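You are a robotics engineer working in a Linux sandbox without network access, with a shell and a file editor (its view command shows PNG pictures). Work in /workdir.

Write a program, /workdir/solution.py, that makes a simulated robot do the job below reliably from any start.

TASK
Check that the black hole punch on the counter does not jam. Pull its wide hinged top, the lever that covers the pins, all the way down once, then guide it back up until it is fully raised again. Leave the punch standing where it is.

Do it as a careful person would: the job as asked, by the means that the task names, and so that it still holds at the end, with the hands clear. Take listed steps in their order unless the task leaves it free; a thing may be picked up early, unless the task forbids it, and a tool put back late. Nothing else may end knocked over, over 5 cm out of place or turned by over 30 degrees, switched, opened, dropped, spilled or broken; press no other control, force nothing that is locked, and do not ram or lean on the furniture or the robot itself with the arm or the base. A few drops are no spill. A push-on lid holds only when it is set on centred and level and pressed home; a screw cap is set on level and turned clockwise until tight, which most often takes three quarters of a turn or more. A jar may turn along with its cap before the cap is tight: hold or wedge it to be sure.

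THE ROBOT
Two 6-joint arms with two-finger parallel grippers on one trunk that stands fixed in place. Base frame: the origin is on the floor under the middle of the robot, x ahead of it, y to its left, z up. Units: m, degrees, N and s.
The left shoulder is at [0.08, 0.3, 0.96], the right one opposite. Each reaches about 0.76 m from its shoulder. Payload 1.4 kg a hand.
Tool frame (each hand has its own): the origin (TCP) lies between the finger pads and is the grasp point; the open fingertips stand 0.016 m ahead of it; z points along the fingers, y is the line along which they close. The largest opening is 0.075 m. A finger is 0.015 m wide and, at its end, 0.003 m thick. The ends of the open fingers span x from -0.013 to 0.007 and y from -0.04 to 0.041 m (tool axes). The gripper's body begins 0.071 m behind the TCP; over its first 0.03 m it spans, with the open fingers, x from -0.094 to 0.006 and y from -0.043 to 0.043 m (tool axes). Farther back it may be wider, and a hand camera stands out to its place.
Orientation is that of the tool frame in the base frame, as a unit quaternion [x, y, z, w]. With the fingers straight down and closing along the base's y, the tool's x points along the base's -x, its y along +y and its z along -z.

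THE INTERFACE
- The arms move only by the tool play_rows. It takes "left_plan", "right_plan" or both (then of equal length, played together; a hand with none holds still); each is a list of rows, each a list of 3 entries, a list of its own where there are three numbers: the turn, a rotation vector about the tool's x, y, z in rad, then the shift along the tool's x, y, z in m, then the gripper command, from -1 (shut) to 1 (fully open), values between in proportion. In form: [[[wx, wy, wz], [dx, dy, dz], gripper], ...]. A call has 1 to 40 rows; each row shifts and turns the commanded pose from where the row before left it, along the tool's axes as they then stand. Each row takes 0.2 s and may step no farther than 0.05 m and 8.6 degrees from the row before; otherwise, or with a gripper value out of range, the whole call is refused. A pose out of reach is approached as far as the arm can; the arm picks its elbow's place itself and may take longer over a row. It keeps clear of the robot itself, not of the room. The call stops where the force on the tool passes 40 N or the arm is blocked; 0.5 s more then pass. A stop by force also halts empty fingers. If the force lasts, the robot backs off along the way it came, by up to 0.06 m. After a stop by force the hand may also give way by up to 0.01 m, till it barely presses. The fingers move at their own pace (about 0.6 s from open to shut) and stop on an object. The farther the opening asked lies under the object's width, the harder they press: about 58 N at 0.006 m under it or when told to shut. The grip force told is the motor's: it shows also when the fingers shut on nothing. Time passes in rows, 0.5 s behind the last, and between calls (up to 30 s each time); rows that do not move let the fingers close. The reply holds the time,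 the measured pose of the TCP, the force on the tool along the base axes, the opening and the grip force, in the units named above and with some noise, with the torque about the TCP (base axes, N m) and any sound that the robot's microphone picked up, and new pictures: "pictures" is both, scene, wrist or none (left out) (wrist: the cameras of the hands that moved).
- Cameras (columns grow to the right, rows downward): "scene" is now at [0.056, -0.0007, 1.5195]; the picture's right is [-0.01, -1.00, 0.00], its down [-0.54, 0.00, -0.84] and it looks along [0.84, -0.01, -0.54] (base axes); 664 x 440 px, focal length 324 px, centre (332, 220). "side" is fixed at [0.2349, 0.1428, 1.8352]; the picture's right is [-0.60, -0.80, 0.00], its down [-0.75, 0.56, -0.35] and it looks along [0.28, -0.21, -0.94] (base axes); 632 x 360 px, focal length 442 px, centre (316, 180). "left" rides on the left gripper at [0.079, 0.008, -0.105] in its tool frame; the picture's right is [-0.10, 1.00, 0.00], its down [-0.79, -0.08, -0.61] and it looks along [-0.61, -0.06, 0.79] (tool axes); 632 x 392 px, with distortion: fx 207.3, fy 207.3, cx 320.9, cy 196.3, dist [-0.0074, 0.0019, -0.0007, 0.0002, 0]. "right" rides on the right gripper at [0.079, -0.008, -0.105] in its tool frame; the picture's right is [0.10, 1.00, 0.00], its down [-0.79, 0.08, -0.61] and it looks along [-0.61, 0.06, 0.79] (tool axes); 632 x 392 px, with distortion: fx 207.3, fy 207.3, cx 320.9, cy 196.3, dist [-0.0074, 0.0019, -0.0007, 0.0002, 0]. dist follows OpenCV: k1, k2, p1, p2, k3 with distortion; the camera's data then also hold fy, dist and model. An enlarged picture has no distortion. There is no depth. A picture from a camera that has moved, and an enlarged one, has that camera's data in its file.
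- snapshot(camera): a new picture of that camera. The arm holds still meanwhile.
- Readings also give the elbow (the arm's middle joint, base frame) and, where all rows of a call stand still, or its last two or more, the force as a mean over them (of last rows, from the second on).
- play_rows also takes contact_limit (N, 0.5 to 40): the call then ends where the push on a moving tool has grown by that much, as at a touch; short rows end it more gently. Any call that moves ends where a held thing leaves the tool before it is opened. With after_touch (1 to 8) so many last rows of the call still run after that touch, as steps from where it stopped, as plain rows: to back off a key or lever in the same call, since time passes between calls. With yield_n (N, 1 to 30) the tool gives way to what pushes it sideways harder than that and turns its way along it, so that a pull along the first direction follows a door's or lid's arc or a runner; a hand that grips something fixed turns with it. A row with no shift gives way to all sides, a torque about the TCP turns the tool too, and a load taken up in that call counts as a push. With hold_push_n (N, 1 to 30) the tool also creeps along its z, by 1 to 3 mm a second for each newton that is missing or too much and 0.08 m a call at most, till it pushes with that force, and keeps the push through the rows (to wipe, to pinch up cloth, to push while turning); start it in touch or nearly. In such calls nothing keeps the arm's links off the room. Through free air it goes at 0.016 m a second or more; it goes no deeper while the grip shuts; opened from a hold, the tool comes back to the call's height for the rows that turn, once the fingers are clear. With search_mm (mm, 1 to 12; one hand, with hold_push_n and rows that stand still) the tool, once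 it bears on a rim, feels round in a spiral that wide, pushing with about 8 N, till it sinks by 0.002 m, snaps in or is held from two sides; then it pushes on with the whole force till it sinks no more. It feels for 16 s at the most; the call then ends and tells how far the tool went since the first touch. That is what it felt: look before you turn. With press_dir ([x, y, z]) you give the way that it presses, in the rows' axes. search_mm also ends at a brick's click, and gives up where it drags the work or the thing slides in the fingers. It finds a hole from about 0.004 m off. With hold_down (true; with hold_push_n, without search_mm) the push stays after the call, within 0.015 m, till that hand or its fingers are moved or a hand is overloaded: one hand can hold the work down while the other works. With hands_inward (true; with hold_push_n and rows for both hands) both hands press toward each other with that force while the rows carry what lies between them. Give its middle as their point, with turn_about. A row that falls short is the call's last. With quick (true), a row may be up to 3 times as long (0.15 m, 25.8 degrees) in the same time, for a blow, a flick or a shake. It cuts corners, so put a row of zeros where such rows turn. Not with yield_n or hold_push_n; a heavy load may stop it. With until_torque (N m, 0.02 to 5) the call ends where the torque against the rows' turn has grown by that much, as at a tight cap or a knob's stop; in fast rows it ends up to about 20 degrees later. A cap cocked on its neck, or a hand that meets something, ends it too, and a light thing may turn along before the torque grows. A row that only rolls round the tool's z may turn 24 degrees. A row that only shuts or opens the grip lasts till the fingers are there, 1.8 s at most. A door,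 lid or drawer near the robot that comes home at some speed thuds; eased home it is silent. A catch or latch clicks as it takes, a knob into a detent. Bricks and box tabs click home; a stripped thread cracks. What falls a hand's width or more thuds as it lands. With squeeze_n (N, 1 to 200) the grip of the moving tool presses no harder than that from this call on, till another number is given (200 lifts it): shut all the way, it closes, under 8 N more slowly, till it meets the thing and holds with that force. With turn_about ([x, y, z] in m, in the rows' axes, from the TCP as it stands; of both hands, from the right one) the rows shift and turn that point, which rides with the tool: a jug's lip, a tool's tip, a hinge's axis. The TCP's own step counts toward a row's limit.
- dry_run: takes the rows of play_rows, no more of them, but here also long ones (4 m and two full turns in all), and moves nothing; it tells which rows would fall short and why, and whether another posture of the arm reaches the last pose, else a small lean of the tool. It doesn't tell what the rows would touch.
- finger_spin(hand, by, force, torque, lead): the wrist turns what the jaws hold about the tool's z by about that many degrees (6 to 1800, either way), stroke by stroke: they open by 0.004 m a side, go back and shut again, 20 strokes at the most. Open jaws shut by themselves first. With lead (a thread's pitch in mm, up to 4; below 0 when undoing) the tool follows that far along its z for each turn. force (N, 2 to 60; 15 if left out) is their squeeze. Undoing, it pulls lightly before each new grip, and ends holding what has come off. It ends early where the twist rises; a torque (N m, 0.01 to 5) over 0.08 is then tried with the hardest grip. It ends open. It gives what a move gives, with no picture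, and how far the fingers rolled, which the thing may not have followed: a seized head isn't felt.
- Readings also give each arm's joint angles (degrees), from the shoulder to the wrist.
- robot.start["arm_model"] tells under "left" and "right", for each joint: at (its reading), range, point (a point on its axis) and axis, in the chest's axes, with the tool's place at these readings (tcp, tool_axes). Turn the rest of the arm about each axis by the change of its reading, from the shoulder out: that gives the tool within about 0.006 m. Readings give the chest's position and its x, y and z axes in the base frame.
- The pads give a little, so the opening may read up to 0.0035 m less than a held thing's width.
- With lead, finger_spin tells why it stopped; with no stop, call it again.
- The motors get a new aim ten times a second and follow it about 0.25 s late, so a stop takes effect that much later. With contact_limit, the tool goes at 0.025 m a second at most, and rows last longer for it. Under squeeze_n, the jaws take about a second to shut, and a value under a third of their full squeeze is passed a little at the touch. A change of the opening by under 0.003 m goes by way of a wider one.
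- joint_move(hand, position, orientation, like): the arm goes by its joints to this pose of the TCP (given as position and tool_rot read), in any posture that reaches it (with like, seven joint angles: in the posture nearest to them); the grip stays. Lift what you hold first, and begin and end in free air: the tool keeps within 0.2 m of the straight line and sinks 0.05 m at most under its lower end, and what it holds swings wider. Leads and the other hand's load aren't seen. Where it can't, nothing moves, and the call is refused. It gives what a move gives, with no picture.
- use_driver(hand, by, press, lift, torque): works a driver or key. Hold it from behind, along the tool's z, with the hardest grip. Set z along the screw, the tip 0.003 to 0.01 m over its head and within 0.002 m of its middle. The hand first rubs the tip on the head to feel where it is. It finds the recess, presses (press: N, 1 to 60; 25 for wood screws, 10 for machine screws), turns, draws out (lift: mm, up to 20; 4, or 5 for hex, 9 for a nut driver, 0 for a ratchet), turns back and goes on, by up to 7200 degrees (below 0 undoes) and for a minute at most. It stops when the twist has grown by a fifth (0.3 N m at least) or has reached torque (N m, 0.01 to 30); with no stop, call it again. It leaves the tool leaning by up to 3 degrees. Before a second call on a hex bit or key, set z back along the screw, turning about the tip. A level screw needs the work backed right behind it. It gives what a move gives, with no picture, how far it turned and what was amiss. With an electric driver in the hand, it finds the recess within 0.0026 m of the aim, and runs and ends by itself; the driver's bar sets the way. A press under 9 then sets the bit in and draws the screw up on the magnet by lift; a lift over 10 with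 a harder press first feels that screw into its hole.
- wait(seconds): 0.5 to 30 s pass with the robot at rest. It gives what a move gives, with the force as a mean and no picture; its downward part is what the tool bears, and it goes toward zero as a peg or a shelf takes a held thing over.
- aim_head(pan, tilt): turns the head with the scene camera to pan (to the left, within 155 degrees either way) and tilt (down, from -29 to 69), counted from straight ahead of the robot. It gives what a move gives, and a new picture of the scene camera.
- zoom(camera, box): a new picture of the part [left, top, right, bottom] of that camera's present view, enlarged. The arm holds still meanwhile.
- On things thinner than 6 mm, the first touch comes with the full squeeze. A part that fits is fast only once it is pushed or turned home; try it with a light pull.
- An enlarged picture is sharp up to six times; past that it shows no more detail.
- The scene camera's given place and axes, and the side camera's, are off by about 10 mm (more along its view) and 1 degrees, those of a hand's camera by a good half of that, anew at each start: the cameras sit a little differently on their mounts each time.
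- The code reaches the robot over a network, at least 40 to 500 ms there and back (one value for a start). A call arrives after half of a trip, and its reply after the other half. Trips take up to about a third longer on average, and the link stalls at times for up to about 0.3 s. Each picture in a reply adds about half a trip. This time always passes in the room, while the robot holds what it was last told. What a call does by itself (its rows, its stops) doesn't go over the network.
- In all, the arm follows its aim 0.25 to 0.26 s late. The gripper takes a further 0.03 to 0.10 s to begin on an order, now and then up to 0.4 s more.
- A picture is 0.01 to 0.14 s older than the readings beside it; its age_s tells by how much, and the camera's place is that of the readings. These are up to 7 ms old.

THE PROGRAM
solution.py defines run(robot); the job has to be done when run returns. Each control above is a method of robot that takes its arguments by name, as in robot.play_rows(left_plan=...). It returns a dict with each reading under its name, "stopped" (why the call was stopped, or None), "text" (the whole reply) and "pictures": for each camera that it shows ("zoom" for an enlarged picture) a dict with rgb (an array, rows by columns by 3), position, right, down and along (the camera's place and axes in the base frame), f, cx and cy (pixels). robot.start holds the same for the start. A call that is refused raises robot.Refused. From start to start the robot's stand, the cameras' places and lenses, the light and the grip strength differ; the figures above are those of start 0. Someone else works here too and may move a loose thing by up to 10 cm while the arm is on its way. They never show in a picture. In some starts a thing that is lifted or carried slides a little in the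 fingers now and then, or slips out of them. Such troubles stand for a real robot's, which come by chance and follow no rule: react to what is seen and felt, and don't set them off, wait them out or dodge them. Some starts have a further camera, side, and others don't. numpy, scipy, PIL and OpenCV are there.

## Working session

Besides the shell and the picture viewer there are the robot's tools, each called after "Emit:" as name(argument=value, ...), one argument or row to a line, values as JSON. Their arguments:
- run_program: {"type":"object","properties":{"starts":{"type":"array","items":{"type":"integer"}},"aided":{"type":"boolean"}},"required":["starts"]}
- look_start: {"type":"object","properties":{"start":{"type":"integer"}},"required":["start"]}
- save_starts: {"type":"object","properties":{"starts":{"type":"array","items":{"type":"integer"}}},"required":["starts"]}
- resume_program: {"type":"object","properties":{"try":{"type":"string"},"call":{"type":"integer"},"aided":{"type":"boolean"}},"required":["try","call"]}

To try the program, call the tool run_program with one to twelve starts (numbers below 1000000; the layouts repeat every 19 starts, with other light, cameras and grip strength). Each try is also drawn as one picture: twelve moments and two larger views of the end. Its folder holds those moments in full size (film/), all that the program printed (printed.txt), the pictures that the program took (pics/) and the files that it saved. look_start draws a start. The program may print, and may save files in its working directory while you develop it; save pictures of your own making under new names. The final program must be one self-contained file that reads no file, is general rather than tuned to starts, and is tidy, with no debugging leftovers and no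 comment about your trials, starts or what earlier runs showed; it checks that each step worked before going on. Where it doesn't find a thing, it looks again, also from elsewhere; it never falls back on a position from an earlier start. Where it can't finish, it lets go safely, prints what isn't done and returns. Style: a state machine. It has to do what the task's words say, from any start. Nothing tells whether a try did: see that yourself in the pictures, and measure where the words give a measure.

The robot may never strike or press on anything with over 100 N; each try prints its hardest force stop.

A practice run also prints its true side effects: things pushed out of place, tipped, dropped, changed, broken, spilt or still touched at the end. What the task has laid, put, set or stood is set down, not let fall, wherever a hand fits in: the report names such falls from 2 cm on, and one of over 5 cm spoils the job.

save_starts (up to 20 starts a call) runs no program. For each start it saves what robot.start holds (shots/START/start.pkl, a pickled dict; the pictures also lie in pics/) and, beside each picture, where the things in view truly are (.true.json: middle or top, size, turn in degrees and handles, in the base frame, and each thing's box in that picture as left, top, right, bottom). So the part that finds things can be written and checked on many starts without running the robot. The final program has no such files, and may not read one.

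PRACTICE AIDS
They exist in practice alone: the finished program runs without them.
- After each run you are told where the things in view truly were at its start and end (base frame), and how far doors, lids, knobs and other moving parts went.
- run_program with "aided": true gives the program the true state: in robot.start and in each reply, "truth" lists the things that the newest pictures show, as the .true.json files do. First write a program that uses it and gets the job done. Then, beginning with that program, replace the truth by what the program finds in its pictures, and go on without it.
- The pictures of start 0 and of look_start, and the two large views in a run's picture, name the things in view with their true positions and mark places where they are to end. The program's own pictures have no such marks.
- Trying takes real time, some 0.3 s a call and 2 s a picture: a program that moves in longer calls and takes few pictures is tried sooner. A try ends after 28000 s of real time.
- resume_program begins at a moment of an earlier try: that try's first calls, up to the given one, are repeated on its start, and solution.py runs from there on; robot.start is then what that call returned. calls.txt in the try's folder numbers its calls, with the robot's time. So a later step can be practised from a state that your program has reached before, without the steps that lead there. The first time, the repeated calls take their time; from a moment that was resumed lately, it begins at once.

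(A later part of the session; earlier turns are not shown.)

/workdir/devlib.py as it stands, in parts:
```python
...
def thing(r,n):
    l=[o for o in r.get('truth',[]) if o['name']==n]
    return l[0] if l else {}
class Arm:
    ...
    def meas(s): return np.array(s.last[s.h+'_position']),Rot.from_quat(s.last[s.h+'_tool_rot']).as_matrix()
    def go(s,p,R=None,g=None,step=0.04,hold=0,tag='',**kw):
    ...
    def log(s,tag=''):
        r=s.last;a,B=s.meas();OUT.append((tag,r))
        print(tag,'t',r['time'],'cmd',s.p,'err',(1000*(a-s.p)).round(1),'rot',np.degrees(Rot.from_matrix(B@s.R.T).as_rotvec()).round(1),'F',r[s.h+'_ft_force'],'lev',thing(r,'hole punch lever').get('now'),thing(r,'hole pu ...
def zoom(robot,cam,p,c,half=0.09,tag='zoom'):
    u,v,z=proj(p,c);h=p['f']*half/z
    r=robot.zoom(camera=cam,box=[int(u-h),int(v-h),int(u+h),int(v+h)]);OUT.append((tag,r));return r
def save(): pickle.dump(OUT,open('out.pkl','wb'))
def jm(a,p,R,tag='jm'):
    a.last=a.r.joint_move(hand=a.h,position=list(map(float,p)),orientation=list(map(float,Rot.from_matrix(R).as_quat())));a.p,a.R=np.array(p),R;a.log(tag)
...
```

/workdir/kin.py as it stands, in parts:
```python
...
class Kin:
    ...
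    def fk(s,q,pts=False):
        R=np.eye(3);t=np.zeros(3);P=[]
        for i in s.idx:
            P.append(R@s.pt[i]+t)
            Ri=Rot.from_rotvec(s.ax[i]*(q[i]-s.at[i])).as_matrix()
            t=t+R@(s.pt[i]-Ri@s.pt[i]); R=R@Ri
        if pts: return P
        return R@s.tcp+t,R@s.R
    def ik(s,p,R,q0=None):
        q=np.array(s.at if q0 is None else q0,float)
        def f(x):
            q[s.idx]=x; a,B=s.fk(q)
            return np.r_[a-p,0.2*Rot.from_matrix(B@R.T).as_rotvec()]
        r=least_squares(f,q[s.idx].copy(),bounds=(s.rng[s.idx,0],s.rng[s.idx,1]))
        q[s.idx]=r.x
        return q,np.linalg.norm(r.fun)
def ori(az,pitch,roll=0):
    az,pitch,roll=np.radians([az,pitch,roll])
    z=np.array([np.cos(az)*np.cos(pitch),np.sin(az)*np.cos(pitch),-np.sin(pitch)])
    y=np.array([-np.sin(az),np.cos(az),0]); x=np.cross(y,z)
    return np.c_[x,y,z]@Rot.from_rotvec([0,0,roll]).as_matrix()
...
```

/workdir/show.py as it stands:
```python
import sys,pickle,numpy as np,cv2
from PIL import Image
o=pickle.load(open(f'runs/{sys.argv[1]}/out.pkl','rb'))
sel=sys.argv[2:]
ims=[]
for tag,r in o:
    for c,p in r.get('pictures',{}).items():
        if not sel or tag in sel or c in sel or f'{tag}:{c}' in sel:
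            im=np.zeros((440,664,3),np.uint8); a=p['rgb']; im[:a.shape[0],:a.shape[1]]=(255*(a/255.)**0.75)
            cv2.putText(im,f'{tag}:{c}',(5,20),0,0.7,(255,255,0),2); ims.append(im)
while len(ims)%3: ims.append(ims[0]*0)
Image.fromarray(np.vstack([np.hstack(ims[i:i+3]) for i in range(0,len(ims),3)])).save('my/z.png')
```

```bash
cd /workdir; cat runs/008_start0/printed.txt | sed -E 's/ t .*lev [-0-9.]+ \[[^]]*\]//' | tr '\n' ' ' | sed -E 's/(F[0-9]|jm|up|near)/\n\1/g' | cut -c1-260
```

```text
up None [] 
jm None [] 
near [-4.71, 0.87, -0.01] [] 
F7.0 [-0.21, -0.28, 5.99] []     dq [-0.1  2.3  0.   1.4  4.1 -1.1  0.8] pos 0.045 ang 7.9 
F7.7 [-1.29, 0.27, 6.39] []     dq [-0.   2.6  0.   1.5  4.7 -1.3  0.9] pos 0.0501 ang 8.9 
F8.4 [-3.36, 1.04, 6.1] []     dq [-0.   2.9  0.   1.8  5.1 -1.4  1. ] pos 0.0552 ang 9.9 
F9.1 [1.22, -0.43, 8.59] []     dq [-0.1  3.1  0.   1.8  5.7 -1.6  1.1] pos 0.0603 ang 10.9 
F9.8 [-0.42, 0.24, 8.51] []     dq [-0.   3.4  0.   2.   6.1 -1.8  1.1] pos 0.0652 ang 11.7 
F10.5 [0.84, -0.36, 9.85] []     dq [-0.   3.7  0.   2.2  6.6 -1.8  1.2] pos 0.0702 ang 12.7 
F11.2 [-2.7, 0.38, 9.13] []     dq [-0.   3.9  0.   2.4  6.9 -2.   1.3] pos 0.0748 ang 13.5 
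F11.9 [-3.23, 0.79, 9.68] []     dq [-0.   4.2  0.   2.6  7.3 -2.2  1.4] pos 0.0796 ang 14.4 
F12.6 [1.26, -0.21, 11.85] []     dq [-0.1  4.4  0.   2.6  8.  -2.4  1.5] pos 0.0845 ang 15.4 
F13.3 [-0.76, 0.65, 11.85] []     dq [-0.1  4.7  0.   2.9  8.4 -2.6  1.6] pos 0.0893 ang 16.2 
F14.0 [-0.67, 0.3, 12.67] []     dq [-0.1  4.9  0.   3.2  8.8 -2.7  1.7] pos 0.0942 ang 17.1 
F14.7 [-0.66, 0.35, 13.04] []     dq [-0.1  5.1  0.   3.5  9.1 -2.9  1.8] pos 0.0991 ang 18.0 
F15.4 [-0.63, 0.28, 13.37] []     dq [-0.   5.4  0.   3.6  9.6 -3.1  1.9] pos 0.104 ang 18.9 
F16.1 [-2.67, 0.09, 13.98] ['stops so far: 1', 'stopped in row 3 (left hand): the arm was blocked (hand on something outside); the commanded pose is now the measured one']     dq [-0.1  5.7  0.   4.1 11.3 -3.8  2.3] pos 0.1171 ang 21.7 
up None ['stops so far: 1'] 
jm None ['stops so far: 1'] 
near [-4.12, 0.78, 0.46] ['stops so far: 1'] 
F7.0 [0.68, -0.29, 5.29] ['stops so far: 1']     dq [-0.   1.5  0.   0.7  0.4 -0.8  0.2] pos 0.0205 ang 2.7 
F7.7 [0.1, -0.31, 5.5] ['stops so far: 1']     dq [-0.   1.7  0.   0.9  0.5 -0.9  0.2] pos 0.0234 ang 3.1 
F8.4 [-4.5, 0.88, 4.59] ['stops so far: 1']     dq [-0.   2.   0.   0.9  0.5 -1.1  0.2] pos 0.0263 ang 3.5 
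F9.1 [-5.31, 1.39, 4.95] ['stops so far: 1']     dq [-0.   2.2  0.   1.   0.6 -1.3  0.2] pos 0.0292 ang 4.0 
F9.8 [-5.02, 0.78, 6.62] ['stops so far: 1']     dq [ 0.   2.3  0.   1.1  0.6 -1.5  0.2] pos 0.032 ang 4.4 
F10.5 [-0.26, -0.42, 8.89] ['stops so far: 1']     dq [ 0.   2.6  0.   1.1  0.8 -1.7  0.1] pos 0.0349 ang 4.8 
F11.2 [-1.47, 0.33, 8.6] ['stops so far: 1']     dq [ 0.   2.9  0.   1.2  0.9 -1.8  0.1] pos 0.0378 ang 5.2 
F11.9 [-3.38, 0.49, 8.59] ['stops so far: 1']     dq [ 0.   3.1  0.   1.3  0.9 -2.   0.2] pos 0.0406 ang 5.6 
F12.6 [-5.92, 1.17, 7.78] ['stops so far: 1']     dq [ 0.   3.3  0.   1.4  1.  -2.1  0.2] pos 0.0434 ang 6.0 
F13.3 [-2.25, -0.06, 10.41] ['stops so far: 1']     dq [ 0.   3.5  0.   1.4  1.  -2.4  0.3] pos 0.0464 ang 6.4 
F14.0 [-4.25, 0.89, 10.41] ['stops so far: 1']     dq [-0.   3.8  0.   1.5  1.1 -2.5  0.3] pos 0.0492 ang 6.8 
F14.7 [-4.57, 0.73, 10.97] ['stops so far: 1']     dq [-0.   4.   0.   1.6  1.1 -2.6  0.3] pos 0.0521 ang 7.1 
F15.4 [-8.17, 2.14, 10.3] ['stops so far: 1']     dq [-0.   4.1  0.   1.7  1.1 -2.9  0.3] pos 0.0549 ang 7.6 
F16.1 [-8.4, 1.68, 10.76] ['stops so far: 1']     dq [-0.   4.3  0.   1.9  1.2 -3.   0.3] pos 0.0579 ang 8.0 
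F16.8 [-5.13, 0.76, 12.98] ['stops so far: 1']     dq [-0.   4.5  0.   1.9  1.2 -3.2  0.3] pos 0.0607 ang 8.4 
F17.5 [-6.77, 1.22, 12.4] ['stops so far: 1']     dq [-0.   4.8  0.   2.   1.3 -3.3  0.3] pos 0.0636 ang 8.8 
F18.2 [-6.93, 1.25, 12.95] ['stops so far: 1']     dq [-0.   5.   0.   2.2  1.1 -3.5  0.3] pos 0.0665 ang 9.1 
F18.9 [-8.27, 2.06, 13.66] ['stops so far: 1']     dq [ 0.   5.2  0.   2.2  1.5 -3.7  0.2] pos 0.0692 ang 9.5 
F19.6 [-9.89, 2.32, 13.66] ['stops so far: 1']     dq [ 0.1  5.3  0.   2.6  1.1 -3.9  0.3] pos 0.0723 ang 10.0 
F20.3 [-6.52, 1.24, 15.65] ['stops so far: 1']     dq [ 0.   5.6  0.   2.7  1.2 -4.   0.3] pos 0.0751 ang 10.4 
F21.0 [-7.14, 1.32, 15.88] ['stops so far: 1']     dq [ 0.   5.8  0.   2.8  1.3 -4.2  0.3] pos 0.0779 ang 10.7 
F21.7 [-8.53, 1.06, 16.09] ['stops so far: 1']     dq [ 0.1  6.1  0.   2.7  1.6 -4.4  0.3] pos 0.0805 ang 11.2 
F22.4 [-11.4, 2.47, 16.01] ['stops so far: 1']     dq [ 0.   6.2  0.   3.   1.4 -4.6  0.4] pos 0.0833 ang 11.4 
F23.1 [-6.12, 1.33, 18.64] ['stops so far: 1']     dq [ 0.   6.4  0.   2.9  1.6 -4.7  0.4] pos 0.0863 ang 12.0 
F23.8 [-9.9, 1.98, 18.06] ['stops so far: 1']     dq [ 0.1  6.7  0.   3.1  1.6 -4.9  0.4] pos 0.0891 ang 12.4 
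up None ['stops so far: 1'] 
jm None ['stops so far: 1'] 
near [0.0, -0.26, 2.35] ['stops so far: 1'] 
F7.0 [0.19, 0.09, 5.29] ['stops so far: 1']     dq [-0.1  2.2  0.   1.4  7.  -0.7  1.1] pos 0.0606 ang 10.7 
F7.7 [-0.67, 0.05, 6.5] ['stops so far: 1']     dq [-0.   2.5  0.   1.6  7.9 -0.7  1.3] pos 0.0679 ang 12.1 
F8.4 [1.42, -0.42, 7.24] ['stops so far: 1']     dq [-0.   2.8  0.   1.8  8.8 -0.8  1.4] pos 0.0752 ang 13.3 
F9.1 [-1.62, 0.5, 7.5] ['stops so far: 2', 'stopped in row 3 (left hand): the arm was blocked (hand on something outside); the commanded pose is now the measured one']     dq [-0.   3.   0.   2.  11.4 -1.1  1.9] pos 0.091 ang 16.6 
up None ['stops so far: 2'] 
```

```bash
cd /workdir; cat > post.py <<'EOF'
from kin import *
np.set_printoptions(precision=2,suppress=True,linewidth=200)
d=pickle.load(open('shots/0/start.pkl','rb'))
k=Kin(d,'right')
def chain(q):
    R=np.eye(3);t=np.zeros(3);P=[];A=[]
    for i in k.idx:
        P.append(R@k.pt[i]+t);A.append(R@k.ax[i])
        Ri=Rot.from_rotvec(k.ax[i]*(q[i]-k.at[i])).as_matrix()
        t=t+R@(k.pt[i]-Ri@k.pt[i]); R=R@Ri
    return np.array(P),np.array(A)
g=np.mgrid[-15:15.1:.25,-15:15.1:.25].reshape(2,-1).T
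Fs=np.c_[g,-12.5*np.ones(len(g))]
for tip in ([0.64,-0.065,0.96],[0.64,-0.015,0.96],[0.69,-0.015,0.96],[0.72,-0.015,0.96],[0.75,-0.015,0.96]):
  tip=np.array(tip);print(tip,np.hypot(tip[0]-.06,tip[1]+.3))
  for roll in (90,):
    for pitch in (10,15,20,25,30,35,40,45):
        line=''
        for az in (20,30,40,50,60,70,80,90,100):
            R=ori(az,pitch,roll);q,e=k.ik(tip-0.014*R[:,2],R)
            if e>1e-3: line+='      -          ';continue
            P,A=chain(q);J=np.cross(A,tip-P)
            ok=(np.abs(Fs@J[3:].T)<=1.55).all(1)
            fh=np.linalg.norm(g[ok],axis=1).min() if ok.any() else 99
            line+=f'{az}:{fh:4.1f} {-J[3,2]:.3f} e{np.degrees(q[3]):2.0f} r{np.degrees(q[6]):3.0f}|'
        print(roll,pitch,line)
EOF
python3 post.py
```

```text
[ 0.64 -0.07  0.96] 0.6257994886543133
90 10 20:99.0 0.248 e106 r 90|30:99.0 0.231 e102 r 87|40:99.0 0.205 e95 r 84|50:15.5 0.175 e87 r 81|60: 4.0 0.141 e75 r 77|70: 0.0 0.105 e58 r 70|      -                -                -          
90 15 20:99.0 0.243 e103 r 89|30:99.0 0.226 e99 r 86|40:14.8 0.201 e93 r 82|50: 8.4 0.170 e83 r 77|60: 2.0 0.136 e71 r 71|70: 0.0 0.099 e51 r 62|      -                -                -          
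90 20 20:16.3 0.237 e100 r 89|30:13.6 0.220 e96 r 84|40:10.0 0.195 e89 r 79|50: 5.5 0.165 e79 r 73|60: 0.9 0.130 e65 r 66|70: 0.0 0.092 e41 r 55|      -                -                -          
90 25 20:12.2 0.228 e95 r 89|30:10.1 0.212 e91 r 83|40: 7.2 0.187 e84 r 77|50: 3.8 0.158 e74 r 70|60: 0.0 0.124 e58 r 61|70: 0.0 0.085 e22 r 50|      -                -                -          
90 30 20: 9.2 0.218 e90 r 89|30: 7.6 0.202 e85 r 82|40: 5.3 0.178 e78 r 75|50: 2.5 0.149 e67 r 67|60: 0.0 0.116 e49 r 58|      -                -                -                -          
90 35 20: 7.1 0.206 e83 r 89|30: 5.7 0.190 e79 r 81|40: 3.7 0.168 e71 r 73|50: 1.3 0.140 e58 r 64|60: 0.0 0.108 e35 r 55|      -                -                -                -          
90 40 20: 5.3 0.193 e76 r 88|30: 4.1 0.178 e71 r 80|40: 2.5 0.156 e62 r 72|50: 0.5 0.130 e47 r 62|      -                -                -                -                -          
90 45 20: 3.8 0.178 e66 r 88|30: 2.8 0.163 e61 r 79|40: 1.3 0.143 e50 r 70|50: 0.0 0.118 e28 r 61|      -                -                -                -                -          
[ 0.64 -0.01  0.96] 0.6462391198310422
90 10 20:99.0 0.253 e100 r 91|30:99.0 0.239 e97 r 88|40:99.0 0.217 e92 r 86|50:20.2 0.189 e83 r 83|60: 8.7 0.157 e72 r 79|70: 0.0 0.122 e55 r 74|      -                -                -          
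90 15 20:99.0 0.248 e98 r 91|30:99.0 0.235 e95 r 87|40:17.0 0.213 e89 r 84|50:11.4 0.185 e80 r 79|60: 4.8 0.152 e68 r 74|70: 0.0 0.117 e48 r 66|      -                -                -          
90 20 20:16.9 0.241 e94 r 91|30:14.9 0.228 e91 r 86|40:11.8 0.207 e85 r 82|50: 7.6 0.179 e76 r 76|60: 3.0 0.147 e62 r 69|70: 0.0 0.110 e38 r 60|      -                -                -          
90 25 20:12.6 0.233 e90 r 91|30:11.1 0.220 e86 r 86|40: 8.6 0.199 e80 r 80|50: 5.3 0.172 e70 r 73|60: 1.8 0.140 e55 r 65|70: 0.0 0.105 e14 r 56|      -                -                -          
90 30 20: 9.7 0.222 e84 r 91|30: 8.5 0.210 e80 r 85|40: 6.4 0.189 e73 r 78|50: 3.7 0.163 e63 r 71|60: 0.8 0.132 e44 r 62|      -                -                -                -          
90 35 20: 7.4 0.210 e77 r 92|30: 6.4 0.198 e73 r 84|40: 4.7 0.179 e65 r 77|50: 2.5 0.153 e53 r 68|60: 0.0 0.123 e26 r 59|      -                -                -                -          
90 40 20: 5.6 0.197 e68 r 92|30: 4.7 0.185 e64 r 84|40: 3.2 0.166 e55 r 75|50: 1.3 0.142 e39 r 67|      -                -                -                -                -          
90 45 20: 4.0 0.182 e58 r 92|30: 3.2 0.170 e52 r 83|40: 2.0 0.153 e41 r 74|      -                -                -                -                -                -          
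[ 0.69 -0.01  0.96] 0.6914658342969664
90 10 20:99.0 0.251 e84 r 90|30:99.0 0.237 e80 r 88|40:99.0 0.214 e73 r 85|50:19.1 0.186 e61 r 82|60: 7.7 0.154 e42 r 79|      -                -                -                -          
90 15 20:99.0 0.246 e81 r 90|30:99.0 0.232 e77 r 87|40:16.5 0.210 e69 r 83|50:10.9 0.182 e57 r 79|60: 4.3 0.149 e33 r 73|      -                -                -                -          
90 20 20:16.8 0.240 e77 r 90|30:14.5 0.226 e72 r 86|40:11.2 0.204 e64 r 81|50: 7.0 0.176 e50 r 75|      -                -                -                -                -          
90 25 20:12.5 0.231 e71 r 90|30:10.8 0.217 e66 r 85|40: 8.2 0.196 e57 r 79|50: 4.9 0.169 e40 r 72|      -                -                -                -                -          
90 30 20: 9.6 0.221 e64 r 90|30: 8.2 0.207 e58 r 84|40: 6.1 0.187 e47 r 77|50: 3.5 0.161 e14 r 70|      -                -                -                -                -          
90 35 20: 7.3 0.209 e55 r 91|30: 6.2 0.196 e47 r 83|40: 4.4 0.176 e31 r 76|      -                -                -                -                -                -          
90 40 20: 5.5 0.195 e40 r 91|30: 4.5 0.183 e28 r 83|      -                -                -                -                -                -                -          
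90 45       -                -                -                -                -                -                -                -                -          
[ 0.72 -0.01  0.96] 0.7189054179793054
90 10 20:99.0 0.250 e73 r 90|30:99.0 0.235 e67 r 88|40:99.0 0.213 e58 r 85|50:18.8 0.184 e40 r 82|      -                -                -                -                -          
90 15 20:99.0 0.245 e69 r 90|30:99.0 0.231 e64 r 87|40:16.2 0.208 e53 r 83|50:10.7 0.180 e32 r 79|      -                -                -                -                -          
90 20 20:16.7 0.239 e64 r 90|30:14.3 0.224 e58 r 85|40:11.1 0.202 e46 r 81|      -                -                -                -                -                -          
90 25 20:12.4 0.230 e57 r 90|30:10.7 0.216 e50 r 84|40: 8.0 0.194 e34 r 79|      -                -                -                -                -                -          
90 30 20: 9.5 0.220 e47 r 90|30: 8.1 0.206 e37 r 83|      -                -                -                -                -                -                -          
90 35 20: 7.3 0.208 e30 r 90|      -                -                -                -                -                -                -                -          
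90 40       -                -                -                -                -                -                -                -                -          
90 45       -                -                -                -                -                -                -                -                -          
[ 0.75 -0.01  0.96] 0.7465420282877582
90 10 20:99.0 0.249 e58 r 90|30:99.0 0.234 e51 r 87|40:99.0 0.211 e34 r 85|      -                -                -                -                -                -          
90 15 20:99.0 0.245 e54 r 90|30:99.0 0.229 e45 r 86|40:16.0 0.207 e21 r 83|      -                -                -                -                -                -          
90 20 20:16.6 0.238 e47 r 90|30:14.2 0.223 e36 r 85|      -                -                -                -                -                -                -          
90 25 20:12.3 0.229 e35 r 89|      -                -                -                -                -                -                -                -          
90 30       -                -                -                -                -                -                -                -                -          
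90 35       -                -                -                -                -                -                -                -                -          
90 40       -                -                -                -                -                -                -                -                -          
90 45       -                -                -                -                -                -                -                -                -          
```

```bash
cd /workdir; cat >> devlib.py <<'EOF'
def chain(k,q):
    R=np.eye(3);t=np.zeros(3);P=[];A=[]
    for i in k.idx:
        P.append(R@k.pt[i]+t);A.append(R@k.ax[i])
        Ri=Rot.from_rotvec(k.ax[i]*(q[i]-k.at[i])).as_matrix()
        t=t+R@(k.pt[i]-Ri@k.pt[i]); R=R@Ri
    return np.array(P),np.array(A)
G=np.mgrid[-15:15.1:.1,-15:15.1:.1].reshape(2,-1).T;G=G[np.argsort(np.linalg.norm(G,axis=1))]
def force(k,q,tip,Fz,lim=1.55):
    P,A=chain(k,q);J=np.cross(A,tip-P)
    Fs=np.c_[G,-Fz*np.ones(len(G))]
    ok=(np.abs(Fs@J[3:].T)<=lim).all(1)
    return (Fs[ok.argmax()] if ok.any() else np.array([99,0,-Fz])),J
EOF
cat > exp.py <<'EOF'
def run(robot):
    import sys;so=sys.stdout;sys.stdout=open('log.txt','w')
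    s=robot.start
    c=np.array(thing(s,'hole punch')['centre'])+[0,0,0.015]
    sc=robot.aim_head(pan=2,tilt=42)['pictures']['scene']
    zoom(robot,'scene',sc,c,0.09,'s0')
    zoom(robot,'side',s['pictures']['side'],c,0.09,'side0')
    a=Arm(robot,'right')
    a.go(a.p+[0.02,0,0.17],ori(0,50,30),g=-1,tag='up',pictures='wrist')
    jm(a,a.p,a.R)
    k=Kin(s,'right');K=np.array([80,80,80,10,10,10.])
    h=np.array(thing(s,'hole punch lever')['handles'][0])+[-0.02,0.0,0]
    best=[]
    for pitch in (25,30,35,40):
        for az in range(20,70,5):
            R=ori(az,pitch,90);tip=h+[0,0,0.01];q,e=k.ik(tip-0.014*R[:,2],R)
            if e<1e-3 and q[3]>np.radians(32):
                F,J=force(k,q,tip,14);best.append((np.hypot(*F[:2]),az,pitch))
    _,az,pitch=min(best);R=ori(az,pitch,90);print(min(best))
    a.go(h+[-0.02,-0.02,0.08]-0.014*R[:,2],R,hold=3,tag='over',pictures='wrist')
    h=np.array(thing(a.last,'hole punch lever')['handles'][0])+[-0.02,0.0,0]
    a.go(h+[0,0,0.03]-0.014*R[:,2],R,step=0.01,hold=3,tag='near',pictures='wrist')
    def cmd(F):
        f=np.clip((F-2)/9,0,1)
        tip=h+[0,-0.007*f,0.014-0.028*f]
        q,e=k.ik(tip-0.014*R[:,2],R)
        Fv,J=force(k,q,tip,F)
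        qc=q.copy();qc[k.idx]+=J@Fv/K
        return qc,Fv,tip
    for F in (2,5,8,10,11,12,13,14,15,12,10,8,5,2,0):
        qc,Fv,tip=cmd(F)
        r=a.go(*k.fk(qc),step=0.01,hold=2,tag=f'F{F}',pictures='wrist' if F in (2,15) else 'none')
        p,B=a.meas()
        print('    Fv',Fv,'dq',(np.degrees(qc)-r['right_joint angles']).round(1),'tip',(1000*(p+0.014*B[:,2]-h)).round(1))
        if F==15:
            zoom(robot,'scene',sc,c,0.09,'s1');zoom(robot,'side',s['pictures']['side'],c,0.09,'side1')
        if r['stopped']: a.p,a.R=a.meas();break
    a.go(h+[-0.02,-0.02,0.08]-0.014*R[:,2],R,hold=3,tag='over')
    save();sys.stdout.close();sys.stdout=so
EOF
(sed '/^if __name__/,$d' kin.py; cat devlib.py exp.py) > solution.py
```

```text
(no output)
```

Emit:
run_program(
  starts=[3,1,2],
  aided=true,
)

```text
start 3: the program ran to its end; ended at 28 s after 13 calls; force stops 0; side effects: none; picture: runs/009_start3/film.png
truly, at the start (base frame, m): hole punch lever middle [0.67, 0.02, 0.968], turned to -0.0 degrees (shut 0.0, open 16.0); kitchen scale tare button middle [0.622, -0.275, 0.929], slid to -0.0 (shut 0.0, open 0.002); marker pen middle [0.648, 0.38, 0.919], turned -20.0 degrees; button middle [0.648, -0.5, 0.912], turned 0.0 degrees; kitchen scale middle [0.708, -0.22, 0.919], turned -90.0 degrees; hole punch middle [0.67, 0.03, 0.929], turned 0.0 degrees; wire handle middle [0.77, 0.228, 0.935], turned to 0.0 degrees (shut 0.0, open 155.0); clip jaw middle [0.784, 0.246, 0.935], turned to -0.0 degrees (shut 0.0, open 38.0); binder clip middle [0.791, 0.244, 0.935], turned 80.0 degrees; top right counter drawer middle [0.774, -0.443, 0.778], slid to 0.0 (shut 0.0, open 0.475); wire handle middle [0.805, 0.222, 0.935], turned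 to 0.0 degrees (shut 0.0, open 155.0); backing card middle [0.678, 0.63, 0.91], turned -85.0 degrees; right counter cupboard door middle [0.577, 0.148, 0.51], turned to 0.0 degrees (shut 0.0, open 94.0); thread spool middle [0.668, -0.65, 0.931], turned 0.0 degrees; small bowl middle [0.818, -0.44, 0.945], turned 0.0 degrees
truly, at the end (base frame, m): hole punch lever middle [0.67, 0.02, 0.968], turned to -0.0 degrees (shut 0.0, open 16.0); hole punch middle [0.67, 0.03, 0.929], turned 0.0 degrees; kitchen scale middle [0.708, -0.22, 0.919], turned -90.0 degrees; marker pen middle [0.648, 0.38, 0.919], turned -20.0 degrees; kitchen scale tare button middle [0.622, -0.275, 0.929], slid to -0.0 (shut 0.0, open 0.002); wire handle middle [0.77, 0.228, 0.935], turned to 0.0 degrees (shut 0.0, open 155.0); wire handle middle [0.805, 0.222, 0.935], turned to 0.0 degrees (shut 0.0, open 155.0); binder clip middle [0.791, 0.244, 0.935], turned 80.0 degrees; clip jaw middle [0.784, 0.246, 0.935], turned to -0.0 degrees (shut 0.0, open 38.0); box lid middle [0.948, 0.1, 1.007], turned -85.0 degrees; gift box middle [0.948, 0.1, 0.958], turned -85.0 degrees; lid middle [0.998, -0.22, 0.998], turned -90.0 degrees; backing card middle [0.678, 0.63, 0.91], turned -85.0 degrees; button tin middle [0.998, -0.22, 0.952], turned -90.0 degrees; right counter cupboard door middle [0.577, 0.148, 0.51], turned to 0.0 degrees (shut 0.0, open 94.0)
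truly, parts that move: hole punch lever turns from 0 (shut) to 16 (open) degrees: -0 at the start, -0 to 10.2 on the way, -0 at the end; kitchen scale tare button slides from 0 (shut) to 2 (open) mm: -0 at the start, -0 to -0 on the way, -0 at the end; wire handle turns from 0 (shut) to 155 (open) degrees: 0 at the start, 0 to 0 on the way, 0 at the end; clip jaw turns from 0 (shut) to 38 (open) degrees: -0 at the start, -0 to -0 on the way, -0 at the end; top right counter drawer slides from 0 (shut) to 475 (open) mm: 0 at the start, 0 to 0 on the way, 0 at the end; wire handle turns from 0 (shut) to 155 (open) degrees: 0 at the start, 0 to 0 on the way, 0 at the end; right counter cupboard door turns from 0 (shut) to 94 (open) degrees: 0 at the start, 0 to 0 on the way, 0 at the end

start 1: the program ran to its end; ended at 24 s after 12 calls; force stops 0; side effects: none; picture: runs/009_start1/film.png
truly, at the start (base frame, m): hole punch lever middle [0.72, 0.02, 0.968], turned to -0.0 degrees (shut 0.0, open 16.0); kitchen scale tare button middle [0.672, -0.275, 0.929], slid to -0.0 (shut 0.0, open 0.002); marker pen middle [0.698, 0.38, 0.919], turned -20.0 degrees; button middle [0.698, -0.5, 0.912], turned 0.0 degrees; kitchen scale middle [0.758, -0.22, 0.919], turned -90.0 degrees; hole punch middle [0.72, 0.03, 0.929], turned 0.0 degrees; wire handle middle [0.82, 0.228, 0.935], turned to 0.0 degrees (shut 0.0, open 155.0); clip jaw middle [0.834, 0.246, 0.935], turned to -0.0 degrees (shut 0.0, open 38.0)
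truly, at the end (base frame, m): hole punch lever middle [0.721, 0.02, 0.968], turned to -0.0 degrees (shut 0.0, open 16.0); hole punch middle [0.721, 0.03, 0.929], turned 0.0 degrees; kitchen scale middle [0.758, -0.22, 0.919], turned -90.0 degrees; kitchen scale tare button middle [0.672, -0.275, 0.929], slid to -0.0 (shut 0.0, open 0.002); marker pen middle [0.698, 0.38, 0.919], turned -20.0 degrees; wire handle middle [0.82, 0.228, 0.935], turned to 0.0 degrees (shut 0.0, open 155.0); binder clip middle [0.841, 0.244, 0.935], turned 80.0 degrees; clip jaw middle [0.834, 0.246, 0.935], turned to -0.0 degrees (shut 0.0, open 38.0); box lid middle [0.998, 0.1, 1.007], turned -85.0 degrees; gift box middle [0.998, 0.1, 0.958], turned -85.0 degrees; lid middle [1.048, -0.22, 0.998], turned -90.0 degrees; button tin middle [1.048, -0.22, 0.952], turned -90.0 degrees
truly, parts that move: hole punch lever turns from 0 (shut) to 16 (open) degrees: -0 at the start, -0 to 11.6 on the way, -0 at the end; kitchen scale tare button slides from 0 (shut) to 2 (open) mm: -0 at the start, -0 to -0 on the way, -0 at the end; wire handle turns from 0 (shut) to 155 (open) degrees: 0 at the start, 0 to 0 on the way, 0 at the end; clip jaw turns from 0 (shut) to 38 (open) degrees: -0 at the start, -0 to -0 on the way, -0 at the end

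start 2: the program ran to its end; ended at 25 s after 15 calls; force stops 0; side effects: none; picture: runs/009_start2/film.png
truly, at the start (base frame, m): hole punch lever middle [0.67, -0.03, 0.968], turned to -0.0 degrees (shut 0.0, open 16.0); kitchen scale tare button middle [0.622, -0.325, 0.929], slid to -0.0 (shut 0.0, open 0.002); marker pen middle [0.648, 0.33, 0.919], turned -20.0 degrees; kitchen scale middle [0.708, -0.27, 0.919], turned -90.0 degrees; button middle [0.648, -0.55, 0.912], turned 0.0 degrees; wire handle middle [0.77, 0.178, 0.935], turned to 0.0 degrees (shut 0.0, open 155.0); backing card middle [0.678, 0.58, 0.91], turned -85.0 degrees; hole punch middle [0.67, -0.02, 0.929], turned 0.0 degrees; clip jaw middle [0.784, 0.196, 0.935], turned to -0.0 degrees (shut 0.0, open 38.0); binder clip middle [0.791, 0.194, 0.935], turned 80.0 degrees; wire handle middle [0.805, 0.172, 0.935], turned to 0.0 degrees (shut 0.0, open 155.0); top right counter drawer middle [0.774, -0.493, 0.778], slid to 0.0 (shut 0.0, open 0.475)
truly, at the end (base frame, m): hole punch lever middle [0.67, -0.029, 0.968], turned to -0.0 degrees (shut 0.0, open 16.0); hole punch middle [0.67, -0.019, 0.929], turned 0.0 degrees; kitchen scale middle [0.708, -0.27, 0.919], turned -90.0 degrees; marker pen middle [0.648, 0.33, 0.919], turned -20.0 degrees; kitchen scale tare button middle [0.622, -0.325, 0.929], slid to -0.0 (shut 0.0, open 0.002); wire handle middle [0.77, 0.178, 0.935], turned to 0.0 degrees (shut 0.0, open 155.0); wire handle middle [0.805, 0.172, 0.935], turned to 0.0 degrees (shut 0.0, open 155.0); binder clip middle [0.791, 0.194, 0.935], turned 80.0 degrees; clip jaw middle [0.784, 0.196, 0.935], turned to -0.0 degrees (shut 0.0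, open 38.0); box lid middle [0.948, 0.05, 1.007], turned -85.0 degrees; gift box middle [0.948, 0.05, 0.958], turned -85.0 degrees; backing card middle [0.678, 0.58, 0.91], turned -85.0 degrees; lid middle [0.998, -0.27, 0.998], turned -90.0 degrees; button tin middle [0.998, -0.27, 0.952], turned -90.0 degrees
truly, parts that move: hole punch lever turns from 0 (shut) to 16 (open) degrees: -0 at the start, -0 to 12.9 on the way, -0 at the end; kitchen scale tare button slides from 0 (shut) to 2 (open) mm: -0 at the start, -0 to -0 on the way, -0 at the end; wire handle turns from 0 (shut) to 155 (open) degrees: 0 at the start, 0 to 0 on the way, 0 at the end; clip jaw turns from 0 (shut) to 38 (open) degrees: -0 at the start, -0 to -0 on the way, -0 at the end; wire handle turns from 0 (shut) to 155 (open) degrees: 0 at the start, 0 to 0 on the way, 0 at the end; top right counter drawer slides from 0 (shut) to 475 (open) mm: 0 at the start, 0 to 0 on the way, 0 at the end
```

```bash
cd /workdir; for s in 3 1 2; do cat runs/009_start$s/log.txt | sed -E 's/ t .*lev/ lev/' | tr '\n' ' ' | sed -E 's/(F[0-9]|jm|up|near|over)/\n\1/g' | cut -c1-260; echo; done; python3 show.py 009_start1
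```

```text
up lev -0.0 [0.67, 0.03, 0.929] None [] 
jm lev -0.0 [0.67, 0.03, 0.929] None [] (np.float64(3.7161808352124113), 60, 25) 
over lev -0.0 [0.67, 0.03, 0.929] [2.25, 0.16, 1.88] [] 
near lev -0.0 [0.67, 0.03, 0.929] [-9.24, -2.62, -1.27] [] 
F2 lev -0.0 [0.67, 0.03, 0.929] [5.39, 0.4, 1.61] []     Fv [ 0.  0. -2.] dq [ 0.1  0.4  0.   0.5  0.   0.4 -0.3] tip [-1.2 -3.3  4.3] 
F5 lev 3.8 [0.67, 0.03, 0.929] [5.31, 1.07, 4.84] []     Fv [ 0.  0. -5.] dq [ 0.1  2.6  0.  -0.3  4.9  1.7 -0.9] tip [ 0.3 -4.5 -3. ] 
F8 lev 8.1 [0.67, 0.03, 0.929] [-0.13, 0.5, 7.1] []     Fv [ 0.  0. -8.] dq [-0.   3.8  0.   1.2  6.7  3.  -1.7] tip [  0.6  -6.5 -10.2] 
F10 lev 10.2 [0.67, 0.03, 0.929] [-5.42, -0.3, 8.59] []     Fv [  0.   0. -10.] dq [ 0.   4.4  0.   2.7  7.5  4.1 -2.3] tip [  0.9  -7.9 -13.9] 
F11 lev 0.7 [0.67, 0.03, 0.929] [-1.24, 0.0, 10.99] ['stops so far: 1', 'stopped in row 4 (right hand): the arm was blocked (hand on something outside); the commanded pose is now the measured one']     Fv [  0.   0. -11.] dq [ 0.1  5.3  0.   3.6 10.9  6.2 -3.9
over lev -0.0 [0.67, 0.03, 0.929] [-1.69, 0.0, -1.6] ['stops so far: 1'] 


up lev -0.0 [0.72, 0.03, 0.929] None [] 
jm lev -0.0 [0.72, 0.03, 0.929] None [] (np.float64(9.470480452437458), 20, 35) 
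over lev -0.0 [0.72, 0.03, 0.929] [-11.83, -4.54, -4.9] [] 
near lev -0.0 [0.72, 0.03, 0.929] [-8.69, -3.63, -2.24] [] 
F2 lev 1.1 [0.72, 0.03, 0.929] [3.54, 0.88, 3.1] []     Fv [ 0.  0. -2.] dq [ 0.1  1.1  0.   1.   3.7  0.5 -0.3] tip [ 3.4  0.9 22.7] 
F5 lev 5.1 [0.72, 0.03, 0.929] [-1.01, -0.32, 5.34] []     Fv [ 0.  0. -5.] dq [-0.   2.8  0.   2.   6.5  0.8 -1.1] tip [ 1.2 -0.5 14.5] 
F8 lev 11.6 [0.72, 0.03, 0.929] [2.29, 0.69, 8.7] []     Fv [ 0.8  0.3 -8. ] dq [-0.1  4.1  0.   2.7 10.1  1.1 -1.7] tip [ 2.5 -2.6  3.3] 
F10 lev 0.6 [0.721, 0.03, 0.929] [4.91, 1.98, 10.62] ['stops so far: 1', 'stopped in row 5 (right hand): the arm was blocked (hand on something outside); the commanded pose is now the measured one']     Fv [  3.5   1.2 -10. ] dq [-0.3  5.8  0.   2.8 15.1  2.4 
over lev -0.0 [0.721, 0.03, 0.929] [-9.24, -3.25, -2.56] ['stops so far: 1'] 


up lev -0.0 [0.67, -0.02, 0.929] None [] 
jm lev -0.0 [0.67, -0.02, 0.929] None [] (np.float64(1.8027756377319946), 60, 25) 
over lev -0.0 [0.67, -0.02, 0.929] [-2.19, -0.57, 0.16] [] 
near lev -0.0 [0.67, -0.02, 0.929] [-5.94, -1.46, -0.55] [] 
F2 lev -0.0 [0.67, -0.02, 0.929] [4.08, -0.46, 1.8] []     Fv [ 0.  0. -2.] dq [ 0.2  0.9  0.  -0.4  0.1  0.2 -0. ] tip [-2.1 -3.6  4.6] 
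F5 lev 1.4 [0.67, -0.02, 0.929] [0.36, -0.08, 4.51] []     Fv [ 0.  0. -5.] dq [ 0.1  1.9  0.   0.8  2.4  1.6 -0.7] tip [-0.9 -5.4 -6.6] 
F8 lev 7.6 [0.67, -0.019, 0.929] [1.81, 0.07, 7.24] []     Fv [ 0.  0. -8.] dq [ 0.   3.3  0.   1.5  4.8  2.9 -1.2] tip [ -0.5  -7.8 -16.3] 
F10 lev 10.6 [0.67, -0.019, 0.929] [-4.19, -0.4, 8.03] []     Fv [  0.   0. -10.] dq [ 0.1  4.3  0.   1.8  6.5  4.1 -2.3] tip [ -0.3  -8.5 -20.9] 
F11 lev 11.9 [0.67, -0.019, 0.929] [1.93, -0.01, 10.47] []     Fv [  0.   0. -11.] dq [-0.   4.8  0.   1.8  7.4  4.7 -2.7] tip [ -0.5  -9.3 -22.9] 
F12 lev 12.9 [0.67, -0.019, 0.929] [-4.41, -0.52, 10.3] []     Fv [  0.   0. -12.] dq [-0.   4.9  0.   2.8  7.2  5.1 -2.7] tip [ -0.5  -9.4 -24.6] 
F13 lev 1.1 [0.67, -0.019, 0.929] [-0.39, -0.35, 12.15] ['stops so far: 1', 'stopped in row 3 (right hand): the arm was blocked (hand on something outside); the commanded pose is now the measured one']     Fv [  0.5   0.  -13. ] dq [ 0.1  5.8  0.   3.3 10.7  8
over lev -0.0 [0.67, -0.019, 0.929] [3.96, 0.78, -0.52] ['stops so far: 1'] 
```

```bash
cd /workdir; for s in 3 1 2; do grep -v Fv runs/009_start$s/log.txt | sed -E 's/ F \[.*//'; done; python3 - <<'EOF'
import pickle,numpy as np,cv2
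from PIL import Image
rows=[]
for tags in ('over','F2'):
  row=[]
  for s in (3,1,2):
    o=pickle.load(open(f'runs/009_start{s}/out.pkl','rb'))
    row.append([r['pictures']['right']['rgb'] for t,r in o if t==tags and r.get('pictures')][0])
  rows.append(np.hstack(row))
Image.fromarray((255*(np.vstack(rows)/255.)**0.75).astype(np.uint8)).save('my/z.png')
EOF
```

```text
up t 5.5 cmd [ 0.417  -0.3013  1.0543] err [-0.6  2.3 -2.7] rot [-0.   0.6  0.7]
jm t 7.0 cmd [ 0.417  -0.3013  1.0543] err [-0.6  1.3 -2.8] rot [-0.1  0.5  0.4]
(np.float64(3.7161808352124113), 60, 25)
over t 11.3 cmd [ 0.6237 -0.038   1.0679] err [ 0.6 -3.9  5.8] rot [-0.3 -0.9 -0.4]
near t 14.3 cmd [ 0.6437 -0.018   1.0179] err [-3.2 -2.9  5.4] rot [-0.   0.   0.2]
F2 t 16.9 cmd [ 0.6422 -0.0202  0.9833] err [ 0.4 -0.9  9.3] rot [ 0.7 -0.7  0.1]
F5 t 19.4 cmd [ 0.6379 -0.0263  0.9465] err [ 6.   3.9 38.6] rot [ 3.  -6.   0.9]
F8 t 21.6 cmd [ 0.6313 -0.0331  0.9103] err [12.9  8.8 67.6] rot [ 5.2 -9.8  1.4]
F10 t 23.7 cmd [ 0.6257 -0.0379  0.8867] err [18.8 12.2 87.5] rot [  6.9 -12.    1.7]
F11 t 26.0 cmd [ 0.6225 -0.0404  0.8751] err [ 23.8  18.1 113.9] rot [ 10.  -15.6   2.8]
over t 28.2 cmd [ 0.6237 -0.038   1.0679] err [  0.9   4.1 -25.3] rot [-1.9  3.5 -0.6]
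up t 4.5 cmd [ 0.4193 -0.3008  1.0546] err [-1.1  0.6  0.1] rot [0.1 0.9 0.4]
jm t 5.6 cmd [ 0.4193 -0.3008  1.0546] err [-0.2  1.1 -1.2] rot [0.2 0.6 0.4]
(np.float64(9.470480452437458), 20, 35)
over t 9.6 cmd [ 0.6692 -0.0309  1.07  ] err [-1.9 -0.5  4.3] rot [ 0.1 -0.4  0.1]
near t 12.3 cmd [ 0.6892 -0.0109  1.02  ] err [-0.5 -1.4  3.5] rot [ 0.1 -0.4  0.1]
F2 t 14.7 cmd [ 0.6832 -0.0141  0.9791] err [ 9.2  3.9 33.3] rot [ 2.6 -5.1  0.2]
F5 t 17.0 cmd [ 0.6712 -0.0223  0.9338] err [19.1 10.8 70.5] rot [  5.5 -10.2  -0.1]
F8 t 19.2 cmd [ 0.6589 -0.0315  0.8928] err [ 32.6  17.9 100.2] rot [  7.9 -15.   -0.1]
F10 t 21.6 cmd [ 0.6575 -0.0382  0.8725] err [ 42.9  27.6 139.8] rot [ 11.4 -21.1   0.7]
over t 23.4 cmd [ 0.6692 -0.0309  1.07  ] err [ -3.    0.5 -16.6] rot [-1.4  2.7 -0.3]
up t 3.8 cmd [ 0.4136 -0.3005  1.0548] err [-0.4  0.   0.3] rot [-0.   0.3  0.4]
jm t 4.8 cmd [ 0.4136 -0.3005  1.0548] err [-0.5  1.   0.5] rot [0.  0.3 0.3]
(np.float64(1.8027756377319946), 60, 25)
over t 8.2 cmd [ 0.6237 -0.088   1.0679] err [-1.4 -1.3  6.2] rot [-0.1 -0.7 -0.2]
near t 10.7 cmd [ 0.6437 -0.068   1.0179] err [-1.7 -2.   5.6] rot [ 0.2 -0.1  0.1]
F2 t 12.7 cmd [ 0.6424 -0.07    0.9847] err [-0.8 -1.4  8.2] rot [ 0.3 -0.6 -0.1]
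F5 t 14.6 cmd [ 0.6388 -0.0757  0.9499] err [ 4.   2.5 31.8] rot [ 2.  -4.4  0.8]
F8 t 16.5 cmd [ 0.633  -0.0818  0.9156] err [10.1  6.3 56.4] rot [ 3.9 -8.2  1.4]
F10 t 18.2 cmd [ 0.628  -0.0861  0.8931] err [15.3  9.8 74.3] rot [  5.5 -10.4   1.7]
F11 t 19.7 cmd [ 0.6251 -0.0882  0.8821] err [18.  11.1 83.2] rot [  6.3 -11.5   1.8]
F12 t 21.0 cmd [ 0.6224 -0.0897  0.874 ] err [20.7 12.6 89.7] rot [  6.8 -12.2   2. ]
F13 t 22.7 cmd [ 0.6216 -0.0924  0.8661] err [ 24.5  17.8 115. ] rot [ 10.1 -15.8   3.5]
over t 24.6 cmd [ 0.6237 -0.088   1.0679] err [  4.6   3.3 -24.8] rot [-2.1  3.4 -0.7]
```

View /workdir/my/z.png

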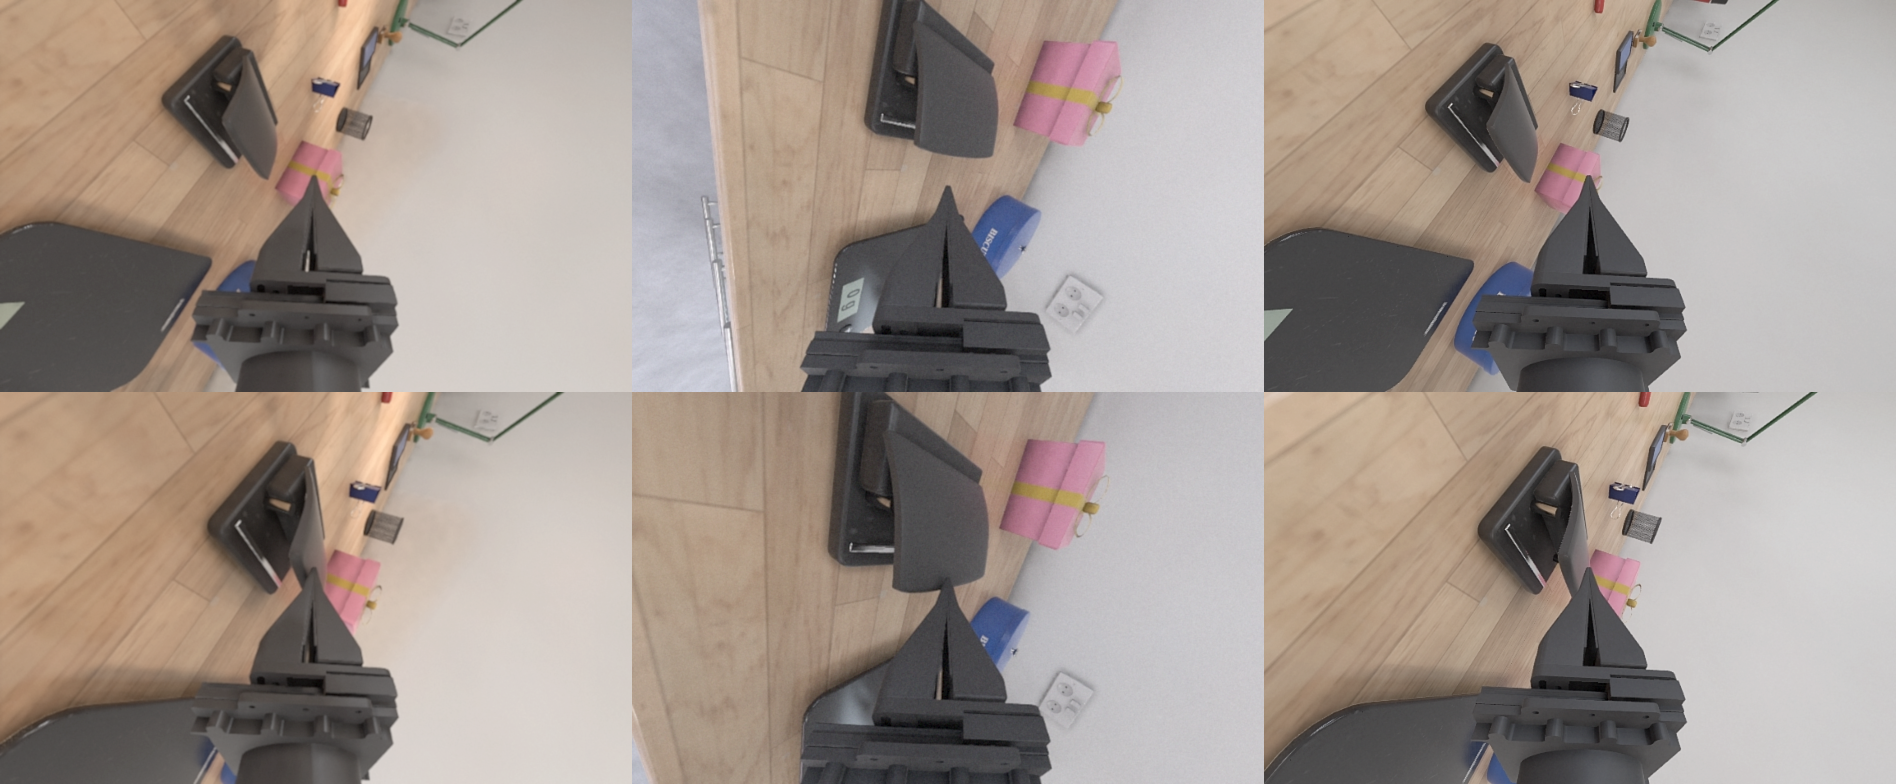

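```bash
cd /workdir; python3 - <<'EOF'
s=open('exp.py').read()
s=s.replace("for pitch in (25,30,35,40):","for pitch in (25,30,35,38,41,44,47,50):").replace("force(k,q,tip,14)","force(k,q,tip,13,0.9)").replace("force(k,q,tip,F)","force(k,q,tip,F,0.9)")
s=s.replace("np.radians(32)","np.radians(22)").replace("[-0.02,0.0,0]","[-0.03,0.0,0]")
s=s.replace("""    def cmd(F):
""","""    a.go(h+[0,0,-0.02]-0.014*R[:,2],R,step=0.01,hold=3,tag='touch')
    p,B=a.meas();h=p+0.014*B[:,2]
    def cmd(F):
""").replace("0.014-0.028*f","-0.026*f")
s=s.replace("(2,5,8,10,11,12,13,14,15,12,10,8,5,2,0)","(2,5,7,9,10,11,12,13,14,15,12,9,6,3,0)")
open('exp.py','w').write(s)
EOF
(sed '/^if __name__/,$d' kin.py; cat devlib.py exp.py) > solution.py
cat > lg.sh <<'EOF'
for d in runs/$1_start*; do echo $d; cat $d/log.txt | sed -E 's/ t .*lev/ lev/; s/.stops so far.*blocked.*/BLOCKED/' | tr '\n' ' ' | sed -E 's/(F[0-9]|jm|up|near|over|touch)/\n\1/g' | grep -vE '^(up|near)' | cut -c1-200; echo; done
EOF
```

```text
(no output)
```

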